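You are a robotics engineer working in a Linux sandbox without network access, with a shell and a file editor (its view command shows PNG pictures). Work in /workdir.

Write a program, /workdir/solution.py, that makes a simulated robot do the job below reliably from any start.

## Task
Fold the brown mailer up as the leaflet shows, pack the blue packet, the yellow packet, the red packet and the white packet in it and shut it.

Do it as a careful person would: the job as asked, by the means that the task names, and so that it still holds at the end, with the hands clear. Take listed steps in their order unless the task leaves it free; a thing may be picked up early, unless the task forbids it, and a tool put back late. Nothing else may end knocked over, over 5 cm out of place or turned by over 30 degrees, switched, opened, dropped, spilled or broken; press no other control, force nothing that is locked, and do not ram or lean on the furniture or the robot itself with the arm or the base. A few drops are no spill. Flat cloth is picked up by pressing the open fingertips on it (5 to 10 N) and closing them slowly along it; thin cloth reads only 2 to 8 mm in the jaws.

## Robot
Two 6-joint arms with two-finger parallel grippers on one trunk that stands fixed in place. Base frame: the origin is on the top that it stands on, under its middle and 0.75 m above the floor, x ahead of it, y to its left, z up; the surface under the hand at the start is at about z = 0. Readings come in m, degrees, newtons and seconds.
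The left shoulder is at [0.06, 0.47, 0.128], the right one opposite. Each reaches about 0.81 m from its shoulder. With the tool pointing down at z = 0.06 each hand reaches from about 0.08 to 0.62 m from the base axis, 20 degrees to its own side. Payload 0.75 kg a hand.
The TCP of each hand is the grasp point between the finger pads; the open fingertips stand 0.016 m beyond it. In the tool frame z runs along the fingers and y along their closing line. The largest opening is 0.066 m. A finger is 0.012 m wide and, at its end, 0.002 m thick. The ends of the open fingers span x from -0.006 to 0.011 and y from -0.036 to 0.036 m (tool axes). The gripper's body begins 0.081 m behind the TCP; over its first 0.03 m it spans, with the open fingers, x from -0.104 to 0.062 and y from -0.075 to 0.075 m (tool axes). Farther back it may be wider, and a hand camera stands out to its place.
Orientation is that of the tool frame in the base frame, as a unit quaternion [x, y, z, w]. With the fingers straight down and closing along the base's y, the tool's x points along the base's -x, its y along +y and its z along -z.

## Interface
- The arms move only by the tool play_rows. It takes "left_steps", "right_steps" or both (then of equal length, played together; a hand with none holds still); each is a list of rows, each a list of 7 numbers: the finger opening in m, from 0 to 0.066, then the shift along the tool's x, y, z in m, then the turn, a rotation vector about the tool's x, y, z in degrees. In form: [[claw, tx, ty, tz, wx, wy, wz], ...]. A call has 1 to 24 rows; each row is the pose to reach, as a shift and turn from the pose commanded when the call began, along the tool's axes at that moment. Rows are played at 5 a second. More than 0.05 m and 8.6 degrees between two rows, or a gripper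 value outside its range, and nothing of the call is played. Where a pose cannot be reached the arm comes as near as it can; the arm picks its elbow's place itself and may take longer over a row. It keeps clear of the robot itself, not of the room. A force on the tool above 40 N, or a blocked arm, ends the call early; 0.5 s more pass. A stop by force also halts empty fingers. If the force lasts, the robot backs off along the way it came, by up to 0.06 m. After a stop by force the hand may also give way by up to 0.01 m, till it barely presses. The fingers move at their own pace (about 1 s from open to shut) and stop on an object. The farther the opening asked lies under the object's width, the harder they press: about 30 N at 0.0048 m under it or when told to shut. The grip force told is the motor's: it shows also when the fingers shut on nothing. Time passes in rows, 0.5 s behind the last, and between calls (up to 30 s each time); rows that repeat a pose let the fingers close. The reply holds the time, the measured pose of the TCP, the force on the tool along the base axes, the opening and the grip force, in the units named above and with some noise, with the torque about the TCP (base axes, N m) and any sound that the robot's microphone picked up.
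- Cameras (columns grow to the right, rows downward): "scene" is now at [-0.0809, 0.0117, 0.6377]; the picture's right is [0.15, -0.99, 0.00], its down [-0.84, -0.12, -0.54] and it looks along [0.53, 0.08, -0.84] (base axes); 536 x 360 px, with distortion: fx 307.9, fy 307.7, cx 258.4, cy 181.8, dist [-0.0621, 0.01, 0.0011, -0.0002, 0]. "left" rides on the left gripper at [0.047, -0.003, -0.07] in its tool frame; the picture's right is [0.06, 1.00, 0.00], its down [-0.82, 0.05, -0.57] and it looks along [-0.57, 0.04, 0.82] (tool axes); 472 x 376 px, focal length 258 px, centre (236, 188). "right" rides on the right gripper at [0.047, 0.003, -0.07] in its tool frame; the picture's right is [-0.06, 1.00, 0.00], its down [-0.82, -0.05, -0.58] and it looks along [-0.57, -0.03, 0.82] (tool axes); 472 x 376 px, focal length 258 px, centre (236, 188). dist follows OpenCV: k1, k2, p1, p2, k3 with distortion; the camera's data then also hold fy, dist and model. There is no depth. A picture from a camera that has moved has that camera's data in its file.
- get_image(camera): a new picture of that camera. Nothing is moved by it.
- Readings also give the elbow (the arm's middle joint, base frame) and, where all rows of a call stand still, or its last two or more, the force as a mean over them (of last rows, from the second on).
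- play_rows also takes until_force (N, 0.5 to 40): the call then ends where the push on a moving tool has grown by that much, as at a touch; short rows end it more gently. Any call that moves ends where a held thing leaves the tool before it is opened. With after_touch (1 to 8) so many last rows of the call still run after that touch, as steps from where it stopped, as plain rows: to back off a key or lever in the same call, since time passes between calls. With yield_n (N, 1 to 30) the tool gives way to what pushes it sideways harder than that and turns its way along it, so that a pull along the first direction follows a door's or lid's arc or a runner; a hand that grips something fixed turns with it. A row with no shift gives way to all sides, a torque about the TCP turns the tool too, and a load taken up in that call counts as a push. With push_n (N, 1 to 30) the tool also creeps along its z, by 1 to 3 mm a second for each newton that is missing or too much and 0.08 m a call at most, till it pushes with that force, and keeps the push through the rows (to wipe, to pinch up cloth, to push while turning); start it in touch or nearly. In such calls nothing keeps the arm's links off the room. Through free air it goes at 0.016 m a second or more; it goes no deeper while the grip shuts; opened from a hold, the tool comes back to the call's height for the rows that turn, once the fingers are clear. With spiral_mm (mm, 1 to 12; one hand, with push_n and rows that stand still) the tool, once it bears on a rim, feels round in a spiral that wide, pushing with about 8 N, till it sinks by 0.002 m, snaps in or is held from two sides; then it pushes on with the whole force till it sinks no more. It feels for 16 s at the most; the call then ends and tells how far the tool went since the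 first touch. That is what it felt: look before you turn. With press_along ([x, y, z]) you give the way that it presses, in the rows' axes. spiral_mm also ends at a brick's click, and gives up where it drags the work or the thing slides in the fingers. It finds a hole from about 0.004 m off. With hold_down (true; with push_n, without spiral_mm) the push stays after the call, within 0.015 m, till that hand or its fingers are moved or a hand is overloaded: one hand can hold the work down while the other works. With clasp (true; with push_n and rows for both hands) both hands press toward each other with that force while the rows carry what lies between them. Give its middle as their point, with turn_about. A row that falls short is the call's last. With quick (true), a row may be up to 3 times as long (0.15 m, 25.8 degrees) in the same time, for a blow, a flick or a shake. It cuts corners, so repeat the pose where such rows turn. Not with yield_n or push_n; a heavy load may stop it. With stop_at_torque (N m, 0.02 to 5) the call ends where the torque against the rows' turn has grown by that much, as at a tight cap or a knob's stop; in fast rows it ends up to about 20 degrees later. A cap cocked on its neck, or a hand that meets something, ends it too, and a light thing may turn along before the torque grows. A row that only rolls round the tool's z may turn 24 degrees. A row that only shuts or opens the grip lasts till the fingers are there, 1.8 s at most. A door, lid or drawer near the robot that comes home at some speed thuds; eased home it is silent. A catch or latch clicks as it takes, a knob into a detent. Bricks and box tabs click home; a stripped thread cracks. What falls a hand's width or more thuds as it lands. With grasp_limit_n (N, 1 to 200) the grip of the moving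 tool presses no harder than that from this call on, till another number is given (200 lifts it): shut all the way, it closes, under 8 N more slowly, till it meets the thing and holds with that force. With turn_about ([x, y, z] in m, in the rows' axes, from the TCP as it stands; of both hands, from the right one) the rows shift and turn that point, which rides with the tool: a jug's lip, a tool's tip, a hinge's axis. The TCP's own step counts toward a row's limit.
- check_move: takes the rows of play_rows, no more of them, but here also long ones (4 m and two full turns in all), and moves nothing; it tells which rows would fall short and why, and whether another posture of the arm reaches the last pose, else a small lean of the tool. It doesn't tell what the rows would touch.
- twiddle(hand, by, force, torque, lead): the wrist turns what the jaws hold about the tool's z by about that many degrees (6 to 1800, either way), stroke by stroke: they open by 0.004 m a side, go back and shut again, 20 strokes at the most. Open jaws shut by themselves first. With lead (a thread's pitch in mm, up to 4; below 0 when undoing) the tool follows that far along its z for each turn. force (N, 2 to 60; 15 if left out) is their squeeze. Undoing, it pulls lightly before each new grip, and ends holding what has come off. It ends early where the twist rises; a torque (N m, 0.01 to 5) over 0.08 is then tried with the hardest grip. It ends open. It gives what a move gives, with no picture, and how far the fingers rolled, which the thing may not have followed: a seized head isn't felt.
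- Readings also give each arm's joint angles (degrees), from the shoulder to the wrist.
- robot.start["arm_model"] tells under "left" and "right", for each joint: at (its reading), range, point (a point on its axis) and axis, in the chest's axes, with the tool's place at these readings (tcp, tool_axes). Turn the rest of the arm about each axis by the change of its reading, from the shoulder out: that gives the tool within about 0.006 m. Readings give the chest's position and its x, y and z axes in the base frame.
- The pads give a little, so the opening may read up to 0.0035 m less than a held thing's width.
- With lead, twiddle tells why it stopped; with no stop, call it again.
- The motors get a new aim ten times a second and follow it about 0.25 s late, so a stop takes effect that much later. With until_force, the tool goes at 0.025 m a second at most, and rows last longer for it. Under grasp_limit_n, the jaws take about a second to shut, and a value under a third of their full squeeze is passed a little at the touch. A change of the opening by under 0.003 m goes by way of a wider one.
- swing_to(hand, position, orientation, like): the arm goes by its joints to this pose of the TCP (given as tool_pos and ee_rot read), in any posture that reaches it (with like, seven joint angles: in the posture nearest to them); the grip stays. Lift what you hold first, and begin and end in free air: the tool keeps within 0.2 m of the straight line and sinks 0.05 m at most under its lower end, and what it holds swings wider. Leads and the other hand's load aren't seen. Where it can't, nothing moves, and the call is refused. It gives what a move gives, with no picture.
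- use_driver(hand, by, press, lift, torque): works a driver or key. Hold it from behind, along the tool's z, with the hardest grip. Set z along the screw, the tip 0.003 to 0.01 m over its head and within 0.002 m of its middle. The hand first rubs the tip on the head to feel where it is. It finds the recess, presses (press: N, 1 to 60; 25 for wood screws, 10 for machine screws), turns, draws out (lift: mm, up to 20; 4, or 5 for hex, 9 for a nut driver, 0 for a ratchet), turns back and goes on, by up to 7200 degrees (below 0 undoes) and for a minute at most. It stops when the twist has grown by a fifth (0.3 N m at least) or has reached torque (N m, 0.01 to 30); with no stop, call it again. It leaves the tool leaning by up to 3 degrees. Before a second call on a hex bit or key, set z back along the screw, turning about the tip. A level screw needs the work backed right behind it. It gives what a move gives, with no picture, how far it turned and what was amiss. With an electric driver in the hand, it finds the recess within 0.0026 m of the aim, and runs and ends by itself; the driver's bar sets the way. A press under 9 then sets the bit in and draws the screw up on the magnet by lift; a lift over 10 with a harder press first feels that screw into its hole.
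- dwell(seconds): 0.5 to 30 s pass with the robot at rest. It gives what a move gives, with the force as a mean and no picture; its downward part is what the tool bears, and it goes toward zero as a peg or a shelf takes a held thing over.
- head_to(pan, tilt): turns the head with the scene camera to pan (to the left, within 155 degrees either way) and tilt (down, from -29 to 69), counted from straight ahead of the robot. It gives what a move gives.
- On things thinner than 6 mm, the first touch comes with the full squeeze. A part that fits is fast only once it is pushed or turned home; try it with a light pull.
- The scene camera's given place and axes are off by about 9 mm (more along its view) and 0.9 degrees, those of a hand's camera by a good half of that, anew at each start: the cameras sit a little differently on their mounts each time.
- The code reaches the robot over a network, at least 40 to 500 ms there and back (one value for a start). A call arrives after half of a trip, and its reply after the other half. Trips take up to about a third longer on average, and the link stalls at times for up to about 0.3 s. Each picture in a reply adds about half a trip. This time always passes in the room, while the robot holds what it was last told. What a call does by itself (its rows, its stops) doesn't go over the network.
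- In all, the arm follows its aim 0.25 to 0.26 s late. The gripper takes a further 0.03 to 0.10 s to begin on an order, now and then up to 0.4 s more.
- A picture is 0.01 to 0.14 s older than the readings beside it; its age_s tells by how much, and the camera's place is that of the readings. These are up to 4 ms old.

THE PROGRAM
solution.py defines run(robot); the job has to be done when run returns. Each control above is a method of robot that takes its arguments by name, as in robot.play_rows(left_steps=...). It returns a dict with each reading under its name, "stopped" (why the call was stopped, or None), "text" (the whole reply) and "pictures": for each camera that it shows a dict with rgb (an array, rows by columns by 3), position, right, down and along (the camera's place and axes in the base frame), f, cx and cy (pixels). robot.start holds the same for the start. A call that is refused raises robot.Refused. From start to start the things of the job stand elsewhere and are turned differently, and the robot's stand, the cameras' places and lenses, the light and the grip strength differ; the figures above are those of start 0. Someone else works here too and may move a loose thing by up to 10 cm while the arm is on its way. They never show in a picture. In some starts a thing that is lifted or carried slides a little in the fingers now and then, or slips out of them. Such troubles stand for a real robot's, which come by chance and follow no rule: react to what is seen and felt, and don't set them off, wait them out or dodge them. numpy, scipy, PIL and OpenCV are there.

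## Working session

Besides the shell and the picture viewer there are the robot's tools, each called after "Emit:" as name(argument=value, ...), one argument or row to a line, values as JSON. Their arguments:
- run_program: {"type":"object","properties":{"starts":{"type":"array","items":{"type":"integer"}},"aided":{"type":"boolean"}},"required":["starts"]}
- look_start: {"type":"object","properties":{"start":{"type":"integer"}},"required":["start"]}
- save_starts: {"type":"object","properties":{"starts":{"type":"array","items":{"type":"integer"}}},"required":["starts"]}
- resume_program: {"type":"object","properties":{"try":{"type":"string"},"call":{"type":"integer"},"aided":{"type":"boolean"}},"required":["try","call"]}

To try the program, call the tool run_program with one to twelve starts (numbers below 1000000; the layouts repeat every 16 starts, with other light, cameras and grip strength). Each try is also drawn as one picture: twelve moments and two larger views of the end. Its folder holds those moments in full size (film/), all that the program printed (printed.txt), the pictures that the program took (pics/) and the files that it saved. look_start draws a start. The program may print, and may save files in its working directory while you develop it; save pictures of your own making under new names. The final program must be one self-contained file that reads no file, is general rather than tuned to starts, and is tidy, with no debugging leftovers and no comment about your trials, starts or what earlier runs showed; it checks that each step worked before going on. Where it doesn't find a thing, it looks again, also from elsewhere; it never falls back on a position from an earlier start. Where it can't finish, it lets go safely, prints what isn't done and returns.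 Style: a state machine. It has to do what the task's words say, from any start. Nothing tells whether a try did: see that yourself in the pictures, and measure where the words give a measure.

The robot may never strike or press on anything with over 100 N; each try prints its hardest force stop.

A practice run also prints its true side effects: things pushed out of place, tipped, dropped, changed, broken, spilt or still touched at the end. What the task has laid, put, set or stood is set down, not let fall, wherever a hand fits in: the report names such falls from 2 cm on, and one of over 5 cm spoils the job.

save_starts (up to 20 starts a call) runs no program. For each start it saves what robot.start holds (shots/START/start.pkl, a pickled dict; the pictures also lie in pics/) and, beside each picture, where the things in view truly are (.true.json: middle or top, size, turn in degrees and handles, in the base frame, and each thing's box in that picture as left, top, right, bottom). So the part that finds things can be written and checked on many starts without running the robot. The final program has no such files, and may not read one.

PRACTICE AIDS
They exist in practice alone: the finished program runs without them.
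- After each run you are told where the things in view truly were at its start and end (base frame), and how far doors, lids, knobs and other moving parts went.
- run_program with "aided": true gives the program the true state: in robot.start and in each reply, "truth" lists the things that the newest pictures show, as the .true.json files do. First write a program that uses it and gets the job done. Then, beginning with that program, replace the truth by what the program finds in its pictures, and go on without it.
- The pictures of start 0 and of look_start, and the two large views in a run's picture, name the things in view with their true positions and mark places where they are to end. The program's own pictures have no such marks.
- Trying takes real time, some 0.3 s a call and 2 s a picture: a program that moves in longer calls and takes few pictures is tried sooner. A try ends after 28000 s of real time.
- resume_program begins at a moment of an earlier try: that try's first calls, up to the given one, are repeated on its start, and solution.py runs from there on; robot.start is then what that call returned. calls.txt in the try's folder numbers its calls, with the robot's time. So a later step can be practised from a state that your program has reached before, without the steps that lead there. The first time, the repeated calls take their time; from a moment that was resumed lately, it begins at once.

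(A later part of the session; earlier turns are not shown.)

```bash
cd /workdir && wc -l src/*.py
```

```text
  318 src/a_arm.py
   42 src/b_model.py
  225 src/bb_view.py
  195 src/bc_track.py
  118 src/bd_table.py
  113 src/c_moves.py
  255 src/d_fold.py
  113 src/e_pack.py
   83 src/f_lid.py
  401 src/m_job.py
   93 src/y_dev.py
 1956 total
```

```bash
cd /workdir && cat src/d_fold.py
```

```text
# ---------------------------------------------------------------- holding the mailer

SLOT, WALL_CREASE, EAR_CREASE, SIDE_CREASE, EAR = 101.8, 66.5, 104.7, 108.0, 62.8


class Grip:
    """A hand that holds the mailer; hold is its pose in the mailer's frame."""

    def __init__(self, rig, side, box, hold):
        self.rig, self.arm, self.side, self.box, self.hold = rig, hand_at(rig, side), side, box, hold

    def settle(self, box):
        """Notes where the mailer has come to lie in the hand."""
        self.hold, self.box = inv(box) @ self.box @ self.hold, box

    def bear(self, force):
        self.rig.move(self.arm, *map(self.lift, (7, 4, 2, 1)), Step(self.lift(0), None, -Z * force), speed=40)


class SlotGrip(Grip):
    """The left hand pinches the flat floor between two of its slots, which the fingertips' corners sink into."""

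    def __init__(self, rig, box, side):
        arm, hold = rig.left, rot(Z, 90 - 90 * side) @ frame((SLOT, 0, CARD)) @ lean(0, 30) @ frame(-X * 8.4)
        hover(rig, arm, box @ hold, 62, 70)
        height = feel_down(rig, arm, box @ hold)
        aim = frame((arm.goal[:3, 3] - arm.tip) * (1, 1, 0) + Z * height) @ box
        for u in (0, -2, 2, -4, 4, -6, 6):
            def fingers(shift, gap, z=0):
                return Step(aim @ frame((u + shift, 0, z)) @ hold, gap, (z == 0) * -7 * Z)

            rig.move(arm, raised(arm.goal, 4), fingers(0, 62, 5), WAIT, WAIT, fingers(0, 62, 1), fingers(0, 62),
                     fingers(2.5, 55), fingers(-2.5, 48), *[fingers(0, 38)] * 3, speed=30)
            if 40 < arm.width < 47:
                super().__init__(rig, -1, box, frame((u, 0, height)) @ hold)
                return
        raise Trouble('the fingertips missed the slots')

    def slide(self, goal):
        self.rig.move(self.arm, *[raised(blend(self.box, goal, t) @ self.hold, 2) for t in np.linspace(0, 1, 9)], speed=80, twist=3)
        self.box = goal

    def lift(self, height):
        return raised(self.box @ self.hold, height)

    def release(self):
        self.rig.move(self.arm, self.lift(0), Step(None, 54), WAIT, WAIT, self.lift(40))


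class PanelGrip(Grip):
    """A hand grips a standing panel; edge is how far the card reaches out on that hand's side."""

    def __init__(self, rig, side, box, hold, edge, gap, level, thickness):
        super().__init__(rig, side, box, hold)
        self.edge = side * edge * X
        travel(rig, self.arm, backed(box @ hold, 70), gap, level)
        rig.move(self.arm, box @ hold, Step(None, 0), WAIT, WAIT)
        require(0.3 * thickness < self.arm.width < thickness + 4, f'the {self.arm.hand} hand missed the card')

    def lift(self, height):
        """Tips the mailer over the edge on this hand's side, so that the other side rises."""
        return self.box @ frame(self.edge, Y * self.side * height / 6) @ frame(-self.edge) @ self.hold

    def carry(self, goal):
        self.rig.move(self.arm, raised(self.box @ self.hold, 12), raised(goal @ self.hold, 12), goal @ self.hold, speed=90, twist=3)
        self.box = goal

    def release(self):
        withdraw(self.rig, self.arm, 65, 40)
        retire(self.rig, self.box, self.side)


def hold_flap(rig, box, hinge):
    return PanelGrip(rig, -1, box, hinge @ rot(X, -90) @ tool(-1, (35, 0, 163), 180, 35, 180), 240, OPEN, 280, CARD)


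def hold_side(rig, box, side):
    return PanelGrip(rig, side, box, tool(side, (EAR_CREASE, -18 + 10 * side, 34), 90, 15, -90), 110, 36, 110, 3 * CARD)


def hold_floor(rig, box, side, u=55, v=-6):
    press(rig, hand_at(rig, side), box @ tool(side, (u, v, CARD), 180, 25, -90), 110)


def leave_floor(rig, box, side):
    withdraw(rig, hand_at(rig, side), 130)
    retire(rig, box, side)


# ---------------------------------------------------------------- the front and back walls

def crease_moment(angle, length):
    """N mm that a fresh crease puts up against being folded that far."""
    return 0.0167 * length * (min(angle, 15.5 + 0.447 * angle) + 9.7)


def wall_frame(end, angle):
    return frame((0, end * WALL_CREASE, CARD / 2), Z * (90 - 90 * end)) @ rot(X, angle)


def ear_grip(box, end, angle, reach=12, load=1.0, down=0):
    """Holding the right ear of a wall that stands at the angle, from the right and above."""
    skew = np.interp(angle, (0, 45, 90, 145), (0, 27, 33 - 5 * end, 25))
    bend = np.interp(angle, (0, 45, 90, 145), (55 - 5 * end, 38 - 7 * end, 0, -37))
    back, lever = np.array([end * cos(bend) * cos(skew), sin(skew), sin(bend) * cos(skew)]), 38
    across = unit(np.cross(back, Y))
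    turn = np.eye(4)
    turn[:3, :3] = np.column_stack([np.cross(back, across), across, -back])
    wall = box @ wall_frame(end, angle)
    return Step(wall @ grip((end * EAR_CREASE, lever, 0) + reach * unit(back * (1, 0, 1)), turn), None,
                wall[:3, 2] * load * crease_moment(angle, 208) / lever - down * (wall[:3, 1] if angle > 90 else Z))


def get_under_ear(rig, lifter, end, height):
    """Slips one right finger under a wall's right ear while the other hand lifts the blank a little."""
    def scoop(reach):
        return lifter.box @ grip((EAR_CREASE + reach, end * (WALL_CREASE + 34), 4 + height / 8),
                                 lean(180, 35 + 5 * end, 90 * end), -end * OPEN / 2)

    hover(rig, rig.right, scoop(EAR + 10), OPEN, 60)
    rig.play({lifter.arm: [lifter.lift(height)], rig.right: [scoop(EAR + 10)]}, speed=30)
    rig.move(rig.right, scoop(EAR - 14))


def reach_ear(rig, box, end, angle):
    """Comes up to the right ear of a wall that stands off the table already."""
    travel(rig, rig.right, ear_grip(box, end, angle, 100).pose, 26, 100)


def grasp_ear(rig, box, end, angle=0, reach=40):
    rig.move(rig.right, ear_grip(box, end, angle, reach).pose, Step(None, 14), ear_grip(box, end, angle).pose,
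             Step(None, 0), WAIT, WAIT, speed=60)
    require(0.8 < rig.right.width < 6, 'the right hand missed the ear')


def roll_wall(rig, box, end, start, stop, **effort):
    angles = np.linspace(start, stop, int(abs(stop - start) / 12) + 2)
    rig.move(rig.right, *[ear_grip(box, end, a, **effort) for a in angles], twist=5)


def let_ear_go(rig, box, end):
    roll_wall(rig, box, end, 140, 76, load=0)
    withdraw(rig, rig.right, 75, 24)
    retire(rig, box, 1)


# ---------------------------------------------------------------- the ears and side walls

# Ear angle; the fingertips' distance from the ear's crease and from the floor; azimuth, tilt and housing.
EAR_SWEEP = {1: np.array([(-34, 48, 26, 186, 56, 204), (10, 48, 16, 186, 56, 198), (60, 45, 16, 183, 54, 200),
                          (100, 43, 19, 160, 24, 239), (170, 43, 18, 102, 23, 241)]),
             -1: np.array([(-38, 48, 28, 182, 47, 180), (10, 48, 17, 194, 47, 180), (60, 45, 17, 196, 47, 180),
                           (100, 44, 18, 199, 33, 180), (170, 44, 16, 200, 26, 180)])}


def fold_ear(rig, box, side, end, wall):
    """Sweeps the ear almost flat against its wall with the shut fingers; it springs back to square."""
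    def stylus(angle):
        radius, height, *turn = (np.interp(angle, EAR_SWEEP[end][:, 0], values) for values in EAR_SWEEP[end].T[1:])
        reach = (EAR_CREASE, height, 0) + at(rot(Y, -angle), (radius, 0, -6))
        return box @ tool(side, at(wall_frame(1, wall), reach) * (1, end, 1), *turn)

    arm = hand_at(rig, side)
    start = stylus(EAR_SWEEP[end][0, 0])
    travel(rig, arm, backed(start, 90) if end > 0 else raised(start, 75), SHUT, 100)
    rig.move(arm, start, *[stylus(a) for a in np.linspace(0, 174, 12)])
    rig.move(arm, *[stylus(a) for a in (150, 125, 100, 85)], raised(stylus(80), 80))


def view_side(rig, box, side, height):
    """A picture of one side of the mailer from close by."""
    arm = hand_at(rig, side)
    travel(rig, arm, box @ tool(side, (160 + height / 3, 10, height), 195, 15, 195), OPEN, 100)
    return rig.look(arm.hand)


def side_scoop(box, side, u, z, tilt):
    return box @ tool(side, (u, -4, z), 180, tilt, 90, -OPEN / 2)


def get_under_side(rig, lifter, side):
    arm = hand_at(rig, side)
    outside, under = (side_scoop(lifter.box, side, u, 8, 38) for u in (252, 222))
    hover(rig, arm, outside, OPEN, 110)
    rig.play({lifter.arm: [lifter.lift(27)], arm: [outside]}, speed=30)
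    rig.move(arm, under)


def raise_side(rig, box, side):
    """Lifts the whole side past upright with the finger that is under it; it sinks back half way."""
    def stylus(angle):
        u, _, z = at(frame((SIDE_CREASE, 0, CARD / 2), -Y * angle), (114, 0, -8))
        return side_scoop(box, side, u, z, 38 - angle / 11)

    arm = hand_at(rig, side)
    rig.move(arm, *[stylus(a) for a in np.linspace(12, 98, 8)])
    rig.move(arm, *[stylus(a) for a in (80, 60, 38)], side_scoop(box, side, 225, 100, 25))
    travel(rig, arm, REST[arm.hand])


def ear_rods(box, end, wall, height=0, force=0):
    """The left fingers laid across the top of one left ear, or of both (end 0), while the walls stand at that angle."""
    _, v, z = at(wall_frame(1, wall), (0, 53, 50))
    pose = box @ tool(-1, (EAR_CREASE + 2, end * v, z + height), 180, 62, 180) @ frame((-11, 0, 16))
    return Step(pose, SHUT if end else min(2 * v - 6, OPEN), -Z * force)


def press_ears(rig, box):
    """Pushes the left ears down, which draws the front and back walls upright, and keeps them so."""
    hover(rig, rig.left, ear_rods(box, -1, 65, 5).pose, SHUT, 100)
    for end in (-1, 1):
        rig.move(rig.left, *[ear_rods(box, end, *p) for p in ((65, 10), (65, 0), (75, 0), (85, 0), (78, 15))], speed=70)
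    rig.move(rig.left, ear_rods(box, 0, 72, 12), WAIT, WAIT, *[ear_rods(box, 0, a, 0, 3) for a in (72, 78, 84, 88)], speed=40)


# The tip of the inner finger, the hand's tilt and its opening. The pinch rises to lift the tabs over the floor.
HOOK = [(215, 65, 22, SHUT), (200, 65, 22, SHUT), (165, 97, 22, 20), (115, 105, 22, 40), (90, 86, 25, 40), (85, 71, 25, 35)]
CUP = [(150, 85, 25, OPEN), (110, 78, 25, OPEN), (90, 76, 25, 48), (85, 71, 25, 35)]  # for a side that is partly rolled already
CURL = [(85, 60, 20, 35), (87, 50, 10, 31), (86, 38, 0, 31), (84, 12, 0, 31)]
PINCH = [(94, 9, 0, 21), (100, 11, 0, 9), (103, 15, 0, 3), (103, 19, 0, 3)]
SINK = [(EAR_CREASE - gap / 2, z, 0, gap) for z, gap in ((14, 3), (11, 7), (10, 11), (9, 15), (9, 19), (9, 23), (9, 29))]


def astride_side(box, side, u, z, tilt, gap):
    return Step(box @ tool(side, (u, -4, z), 180, tilt, -90, -gap / 2), gap)


def curl_side(rig, box, side, curled):
    """Stands the outer wall up and rolls the inner one over the ears."""
    arm = hand_at(rig, side)
    path = [astride_side(box, side, *p) for p in (CUP if curled else HOOK)]
    travel(rig, arm, backed(path[0].pose, 50), path[0].gap, 110)
    rig.move(arm, *path, speed=80, twist=4)


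def pinch_side(rig, box, side):
    """Pinches the inner wall against the outer one, then lets its tabs come back slowly till the slots catch them."""
    arm = hand_at(rig, side)
    rig.move(arm, *[astride_side(box, side, *p) for p in CURL], speed=40, twist=4)
    for _ in range(5):
        rig.move(arm, *[astride_side(box, side, *p) for p in PINCH], WAIT, speed=25, twist=4)
        if arm.width < 10:
            break
    rig.move(arm, *[astride_side(box, side, *p) for p in SINK for _ in range(3)], speed=25)
    withdraw(rig, arm, 80, 50)


def seat_side(rig, box, side, v, force):
    """Presses the rolled wall's top, so that its tabs sink fully into the floor."""
    arm, pose = hand_at(rig, side), box @ tool(side, (103, v, 65), 180, 0, -90)
    hover(rig, arm, pose, 5, 85)
    rig.move(arm, WAIT, pose, *[Step(pose, None, -force * Z)] * 2, speed=40)
    rig.move(arm, raised(pose, 40))
```

```bash
cd /workdir && cat src/m_job.py
```

```text
# ---------------------------------------------------------------- the job

SPREAD_PLACE = flat(125, 195, -70)   # where the flat blank fits between the arms and the leaflet
FRONT_PLACE = flat(250, 120, -81)    # where the right wrist can follow the front wall
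WORK_AREA = (GROUND[..., 0] < 480) & (GROUND[..., 1] < 440) | (GROUND[..., 1] < 200)
PARKING = {'left': (440, 470, 0), 'right': (260, -50, 0)}
INSIDE = np.array([90, 60])
TRIES = 6


def footprint(places, margin):
    """The part of the table that the flat blank covers at any of these places, with a margin."""
    right = np.vstack(RIGHT_OUTLINE)
    outline = np.pad(np.vstack([right, right[::-1] * [-1, 1]]), ((0, 0), (0, 1)))
    covered = np.zeros(GROUND.shape[:2], np.uint8)
    for place in places:
        cv2.fillPoly(covered, [np.int32([cell_of(point)[::-1] for point in at(place, outline)])], 1)
    return grown(covered > 0, margin)


def near(place, goal, distance, angle):
    change = inv(goal) @ place
    return np.linalg.norm(change[:3, 3]) < distance and abs(heading(change[:3, 0])) < angle


class Job:
    """The state machine. Each state does what is left of its step, checks it and returns the next state.
    A state that runs into trouble is entered again once the hands have let go."""

    def __init__(self, robot):
        self.robot, self.rig = robot, Rig(robot)
        self.survey = self.room = self.mailer = self.site = None
        self.packed = {}

    def run(self):
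        state, failures = self.find_things, Counter()
        while state:
            try:
                state = state()
            except (Trouble, self.robot.Refused) as trouble:
                step = state.__name__.replace('_', ' ')
                print(f'{step}: {trouble}')
                failures[step] += 1
                self.let_go()
                if failures[step] >= TRIES:
                    print(f'Not done: "{step}" and the steps after it. Packed: {", ".join(self.packed) or "nothing"}.')
                    return
        print('The mailer is folded, packed and shut.')

    def let_go(self):
        """Puts back a packet that is held, frees both hands and takes them away."""
        rig = self.rig
        for side in (1, -1) * 2:
            arm = hand_at(rig, side)
            with suppress(Trouble, self.robot.Refused):
                if arm.load is not None and arm.width > 34:
                    rig.move(arm, above(arm.goal, 90))
                    retire(rig, self.mailer.box, side)
                    put(rig, arm, arm.load[0])
                arm.load = None
                if not near(arm.goal, REST[arm.hand], 20, 20):
                    withdraw(rig, arm, 80, min(arm.width + 20, OPEN) if arm.width > 1.2 else None)
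                    retire(rig, flat(*self.mailer.box[:2, 3], -90) if self.mailer else SPREAD_PLACE, side)

    def scene(self, pan=25):
        self.robot.head_to(pan=pan, tilt=60)
        return self.rig.look('scene')

    def locate_blank(self):
        for pan in (25, 50, 0):
            view = self.scene(pan)
            place = find_blank(view)
            if place is not None:
                self.survey.new_place(place)
                if self.survey.add(view):
                    self.survey.solve()
                    self.robot.head_to(pan=25, tilt=60)
                    self.mailer = Mailer(self.rig, self.survey.place)
                    return self.mailer.box
        raise Trouble('the flat mailer is not to be seen')

    def locate_packets(self, colours):
        packets = {}
        for pan in (25, 55, -20):
            packets = {**find_packets(self.scene(pan)), **packets}
            if set(colours) <= set(packets):
                break
        self.robot.head_to(pan=25, tilt=60)
        for hand, x, y in (('left', 520, 330), ('left', 330, 520), ('left', 230, 250), ('right', 280, -90), ('right', 120, -90)):
            if not set(colours) <= set(packets):
                arm = self.rig.arms[hand]
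                travel(self.rig, arm, raised(lookout(arm, flat(x, y, 0)), 110), OPEN)
                packets = {**find_packets(self.rig.look(hand)), **find_packets(self.rig.look('scene')), **packets}
                travel(self.rig, arm, REST[hand])
        for colour in colours:
            require(colour in packets, f'the {colour} packet is not to be seen')
        return {colour: packets[colour] for colour in colours}

    def hand_for(self, place):
        left, right = (easiest(arm, self.room, place, ALL_HOLDS)[0] for arm in self.rig.arms.values())
        return self.rig.left if left <= max(right, 90) else self.rig.right

    def park(self, colour, place, taken):
        """Moves a packet to free mat outside the taken area, if possible where the left hand can easily take it up."""
        rig, room, arm = self.rig, self.room, self.hand_for(place)
        view = rig.look('scene')
        own = np.linalg.norm(GROUND - place[:3, 3], axis=2) < 55
        spots = GROUND[~grown(~bare_mat(view) & ~own, 52) & ~taken]
        spots = spots[np.argsort(np.linalg.norm(spots - PARKING[arm.hand], axis=1))]
        pick(rig, arm, room, colour, place, ALL_HOLDS)
        _, hold = arm.load
        next_holds = [level._replace(tilt=tilt) for level in LEVEL_HOLDS for tilt in ((0,) if arm is rig.left else (14, 28, 41))]
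        for limit, spot, turn in itertools.product((45, np.inf), spots[:1500:15], (0, 35, -35, 70, -70)):
            goal = flat(*spot[:2], heading(spot - SHOULDER['left']) + turn)
            goal = min(goal, goal @ rot(Z, 180), key=lambda goal: effort(arm, room, goal, hold))
            if effort(arm, room, goal, hold) < 120 and all(
                    easiest(rig.left, room, frame(x * X) @ goal, next_holds)[0] <= limit for x in (12, -12)):
                return put(rig, arm, goal)
        raise Trouble(f'there is no free place for the {colour} packet')

    def clear(self, area, taken):
        """Parks all packets that lie in the area, first those that the left hand can take."""
        for _ in range(3 * len(COLOURS)):
            packets = [entry for entry in self.locate_packets(COLOURS).items() if area[cell_of(entry[1][:3, 3])]]
            if not packets:
                return
            self.park(*max(packets, key=lambda entry: (self.hand_for(entry[1]) is self.rig.left, entry[1][1, 3])), taken)
        raise Trouble('the packets are still in the way')

    def bring(self, grip, goal):
        """Carries the mailer to the goal with this grip on it, and keeps hold of it."""
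        mailer = self.mailer
        grip.settle(mailer.look())
        for _ in range(3):
            if not near(mailer.box, goal, 9, 3.5):
                mailer.box = blend(mailer.box, goal, 0.6)
                grip.carry(goal)
                grip.settle(mailer.look())
                require(grip.arm.width > 0.9, 'the mailer slipped out of the fingers')
        require(near(mailer.box, goal, 18, 7), 'the mailer did not follow the hand')
        return grip

    def take_by_flap(self, goal):
        return self.bring(hold_flap(self.rig, self.mailer.box, self.mailer.hinge), goal)

    def take_by_side(self, side):
        return self.bring(hold_side(self.rig, self.mailer.box, side), self.site)

    def curl_side(self, side):
        mailer = self.mailer
        curled = mailer.angles['top', side] + mailer.angles['inner', side] > 50
        mailer.angles.update({('top', side): 45, ('inner', side): 55})
        self.rig.heard = ''
        curl_side(self.rig, mailer.box, side, curled)

    def lock_side(self, side):
        rig, mailer = self.rig, self.mailer
        for v, force in ((-15, 19), (5, 21), (-35, 21)):
            if rig.heard.count('click') < 2:
                seat_side(rig, mailer.box, side, v, force)
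        require('click' in rig.heard, 'the tabs did not click into the floor')
        mailer.lock(side)
        retire(rig, mailer.box, side)

    def fold_wing(self, side):
        rig, mailer, wing = self.rig, self.mailer, ('wing', side)
        mailer.recheck(wing)
        if mailer.angles[wing] < 78:
            wall = self.take_by_side(-side)
            fold_wing(rig, mailer.box, side, mailer.hinge)
            retire(rig, mailer.box, side)
            wall.release()
            mailer.look({wing: 90})
        require(mailer.angles[wing] >= 78, 'a wing of the lid does not stay folded')

    def note_packed(self, guesses=()):
        """Notes which packets lie in the mailer, and where."""
        box = self.mailer.look()
        for colour, place in find_packets(self.rig.look('scene'), [box @ guess for guess in guesses], PACKET[2]).items():
            if np.all(np.abs(at(inv(box), place[:3, 3])[:2]) < INSIDE):
                self.packed[colour] = inv(box) @ place

    def lid_is_shut(self):
        rig, mailer = self.rig, self.mailer
        mailer.inspect(view_side(rig, mailer.box, -1, 200), {name: mailer.angles[name] for name in ('lid', 'flap')})
        travel(rig, rig.left, REST['left'])
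        return mailer.angles['back'] + mailer.angles['lid'] > 175

    # The states, in their order.

    def find_things(self):
        rig = self.rig
        for arm in rig.arms.values():
            rig.swing(arm, REST[arm.hand])
        self.survey = Survey(rig)
        self.locate_blank()
        survey_arms(rig, self.survey)
        self.room = Room(self.scene(10))
        self.site = flat(np.clip(at(self.room.leaflet, LEAFLET * (-.3, -.5, 0))[0] - 182, 224, 235), 82, -90)
        return self.spread_blank

    def spread_blank(self):
        for _ in range(4):
            place = self.locate_blank()
            if near(place, SPREAD_PLACE, 20, 6):
                return self.clear_work_area
            sweep = [blend(place, SPREAD_PLACE, t) for t in np.linspace(0, 1, 30)]
            self.clear(footprint(sweep, 50), footprint(sweep, 62) | grown(WORK_AREA, 12) & (GROUND[..., 1] > 20))
            place = self.mailer.look()
            facing = near(place, SPREAD_PLACE, np.inf, 120)
            slots = SlotGrip(self.rig, place, 1 if facing else -1)
            slots.slide(blend(place, SPREAD_PLACE, 1 if facing else 0.5))
            slots.release()
            travel(self.rig, self.rig.left, REST['left'], level=90)
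        raise Trouble('the blank does not follow the hand')

    def clear_work_area(self):
        place = self.locate_blank()
        survey_arms(self.rig, self.survey)
        self.clear(WORK_AREA, footprint([place], 62) | grown(WORK_AREA, 12) & (GROUND[..., 1] > 20))
        return self.raise_back_wall

    def raise_back_wall(self):
        rig, mailer = self.rig, self.mailer
        mailer.recheck('back')
        start = mailer.angles['back']
        if start > 66:
            return self.raise_front_wall
        slots = SlotGrip(rig, mailer.box, 1)
        slots.slide(SPREAD_PLACE)
        box = mailer.look()
        slots.settle(box)
        if start < 25:
            get_under_ear(rig, slots, 1, 18)
        else:
            reach_ear(rig, box, 1, start)
        slots.bear(3)
        grasp_ear(rig, box, 1, start)
        roll_wall(rig, box, 1, start, 62)
        roll_wall(rig, box, 1, 62, 45, load=0)
        slots.release()
        press(rig, rig.left, box @ tool(-1, (-35, -50, CARD), 110, 25, -70))
        roll_wall(rig, box, 1, 45, 125, down=8)
        rig.move(rig.left, WAIT, box @ tool(-1, (-10, -125, 60), 110, 15, -70), box @ tool(-1, (130, -220, 150), 110, 0, -90))
        roll_wall(rig, box, 1, 125, 146, down=8)
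        let_ear_go(rig, box, 1)
        retire(rig, box, -1)
        mailer.look({'back': 73})
        require(mailer.angles['back'] > 62, 'the back wall does not stay up')
        return self.raise_front_wall

    def raise_front_wall(self):
        rig, mailer = self.rig, self.mailer
        mailer.recheck('front')
        start = mailer.angles['front']
        flap = self.take_by_flap(FRONT_PLACE)
        if start < 25:
            get_under_ear(rig, flap, -1, 32)
        else:
            reach_ear(rig, flap.box, -1, start)
        flap.bear(4)
        grasp_ear(rig, flap.box, -1, start)
        flap.release()
        hold_floor(rig, mailer.look(), -1, 20, 22)
        box = mailer.look()
        rig.move(rig.right, Step(None, 14), WAIT)
        grasp_ear(rig, box, -1, start, reach=12)
        roll_wall(rig, box, -1, start, 60)
        roll_wall(rig, box, -1, 60, 146)
        let_ear_go(rig, box, -1)
        leave_floor(rig, box, -1)
        mailer.look({'front': 75})
        require(mailer.angles['front'] > 58, 'the front wall does not stay up')
        return self.fold_ears

    def fold_ears(self):
        rig, mailer = self.rig, self.mailer
        if not near(mailer.look(), self.site, 18, 7):
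            self.take_by_flap(self.site).release()
        for side in (1, -1):
            ears = {(wall + ' ear', side): (wall, end) for wall, end in (('front', -1), ('back', 1))
                    if mailer.angles[wall + ' ear', side] < 68}
            if ears:
                hold_floor(rig, mailer.look(), -side)
                box = mailer.look()
                for wall, end in ears.values():
                    fold_ear(rig, box, side, end, np.clip(mailer.angles[wall], 62, 74))
                mailer.inspect(view_side(rig, box, side, 110), {'back': 62, **dict.fromkeys(ears, 88)})
                retire(rig, box, side)
                leave_floor(rig, box, -side)
                require(all(mailer.angles[ear] >= 68 for ear in ears), 'an ear does not stay folded')
        return self.roll_right_wall

    def roll_right_wall(self):
        rig, mailer, outer = self.rig, self.mailer, ('outer', 1)
        if outer in mailer.fixed:
            return self.roll_left_wall
        mailer.recheck(outer, ('top', 1), ('inner', 1))
        if mailer.angles[outer] < 30:
            flap = self.take_by_flap(self.site)
            get_under_side(rig, flap, 1)
            flap.bear(3)
            flap.release()
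            hold_floor(rig, mailer.look({outer: 8}), -1)
            raise_side(rig, mailer.look(), 1)
            leave_floor(rig, mailer.box, -1)
            mailer.look({outer: 45})
            require(mailer.angles[outer] >= 30, 'the right wall was not lifted')
        box = mailer.box
        press_ears(rig, box)
        for wall in (92, 98, 102):
            rig.move(rig.left, *[ear_rods(box, 0, wall, (wall - 92) / 3, 9)] * 2)
            mailer.look({'back': 85, 'front': 85})
            if mailer.angles['back'] > 84.5:
                break
        self.curl_side(1)
        rig.move(rig.left, *[ear_rods(box, 0, wall - 6, 0, 6)] * 2, speed=30)
        pinch_side(rig, mailer.box, 1)
        rig.move(rig.left, raised(rig.left.goal, 40))
        retire(rig, box, -1)
        self.lock_side(1)
        return self.roll_left_wall

    def roll_left_wall(self):
        rig, mailer, outer = self.rig, self.mailer, ('outer', -1)
        if outer in mailer.fixed:
            return self.pack
        mailer.recheck(outer, ('top', -1), ('inner', -1))
        wall = self.take_by_side(1)
        if mailer.angles[outer] < 30:
            get_under_side(rig, wall, -1)
            wall.bear(6)
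            raise_side(rig, mailer.look({outer: 8}), -1)
            mailer.look({outer: 45})
            require(mailer.angles[outer] >= 30, 'the left wall was not lifted')
        self.curl_side(-1)
        pinch_side(rig, mailer.box, -1)
        self.lock_side(-1)
        wall.release()
        return self.pack

    def pack(self):
        rig = self.rig
        self.note_packed()
        while len(self.packed) < len(COLOURS):
            packets = self.locate_packets([colour for colour in COLOURS if colour not in self.packed])
            colour, place = min(packets.items(), key=lambda entry: entry[1][0, 3])
            hold = LEVEL_HOLDS[int(place[:3, 0] @ (place[:3, 3] - SHOULDER['left']) < 0)]
            if effort(rig.left, self.room, place, hold) > 60:
                self.park(colour, place, grown(WORK_AREA, 12))
                continue
            pick(rig, rig.left, self.room, colour, place, LEVEL_HOLDS)
            u, back, height = free_seat(list(self.packed.values()))
            stow(rig, self.mailer.box, u, back, height)
            self.note_packed([flat(u, 34 if back else -20, 0)])
            require(colour in self.packed, f'the {colour} packet is not in the mailer')
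        return self.fold_left_wing

    def fold_left_wing(self):
        self.fold_wing(-1)
        return self.fold_tuck_flap

    def fold_tuck_flap(self):
        rig, mailer = self.rig, self.mailer
        mailer.recheck('flap')
        if mailer.angles['flap'] < 40:
            wall = self.take_by_side(1)
            crease_flap(rig, mailer.box, mailer.hinge, mailer.angles['flap'])
            retire(rig, mailer.box, -1)
            wall.release()
            mailer.look({'flap': 57})
        require(mailer.angles['flap'] >= 40, 'the tuck flap does not stay folded')
        return self.fold_right_wing

    def fold_right_wing(self):
        self.fold_wing(1)
        return self.shut_lid

    def shut_lid(self):
        rig, mailer = self.rig, self.mailer
        if mailer.angles['lid'] > 10 and self.lid_is_shut():
            return None
        back_up(rig, mailer.look(), mailer.angles['back'])
        box = mailer.look()
        wall, lid, flap = (mailer.angles[name] for name in ('back', 'lid', 'flap'))
        mailer.angles.update(back=90, lid=90, flap=88)
        if lid < 68:
            tuck_flap(rig, box, wall, lid, flap)
        else:
            travel(rig, rig.left, box @ tool(-1, (35, -50, 160), 180, 20, 180), 44)
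        press_lid(rig, box)
        rig.move(rig.right, frame(box[:3, :3] @ (100, 8, 50)) @ rig.right.goal)
        retire(rig, box, 1)
        require(self.lid_is_shut(), 'the lid does not stay shut')
        return None


def run(robot):
    Job(robot).run()
```

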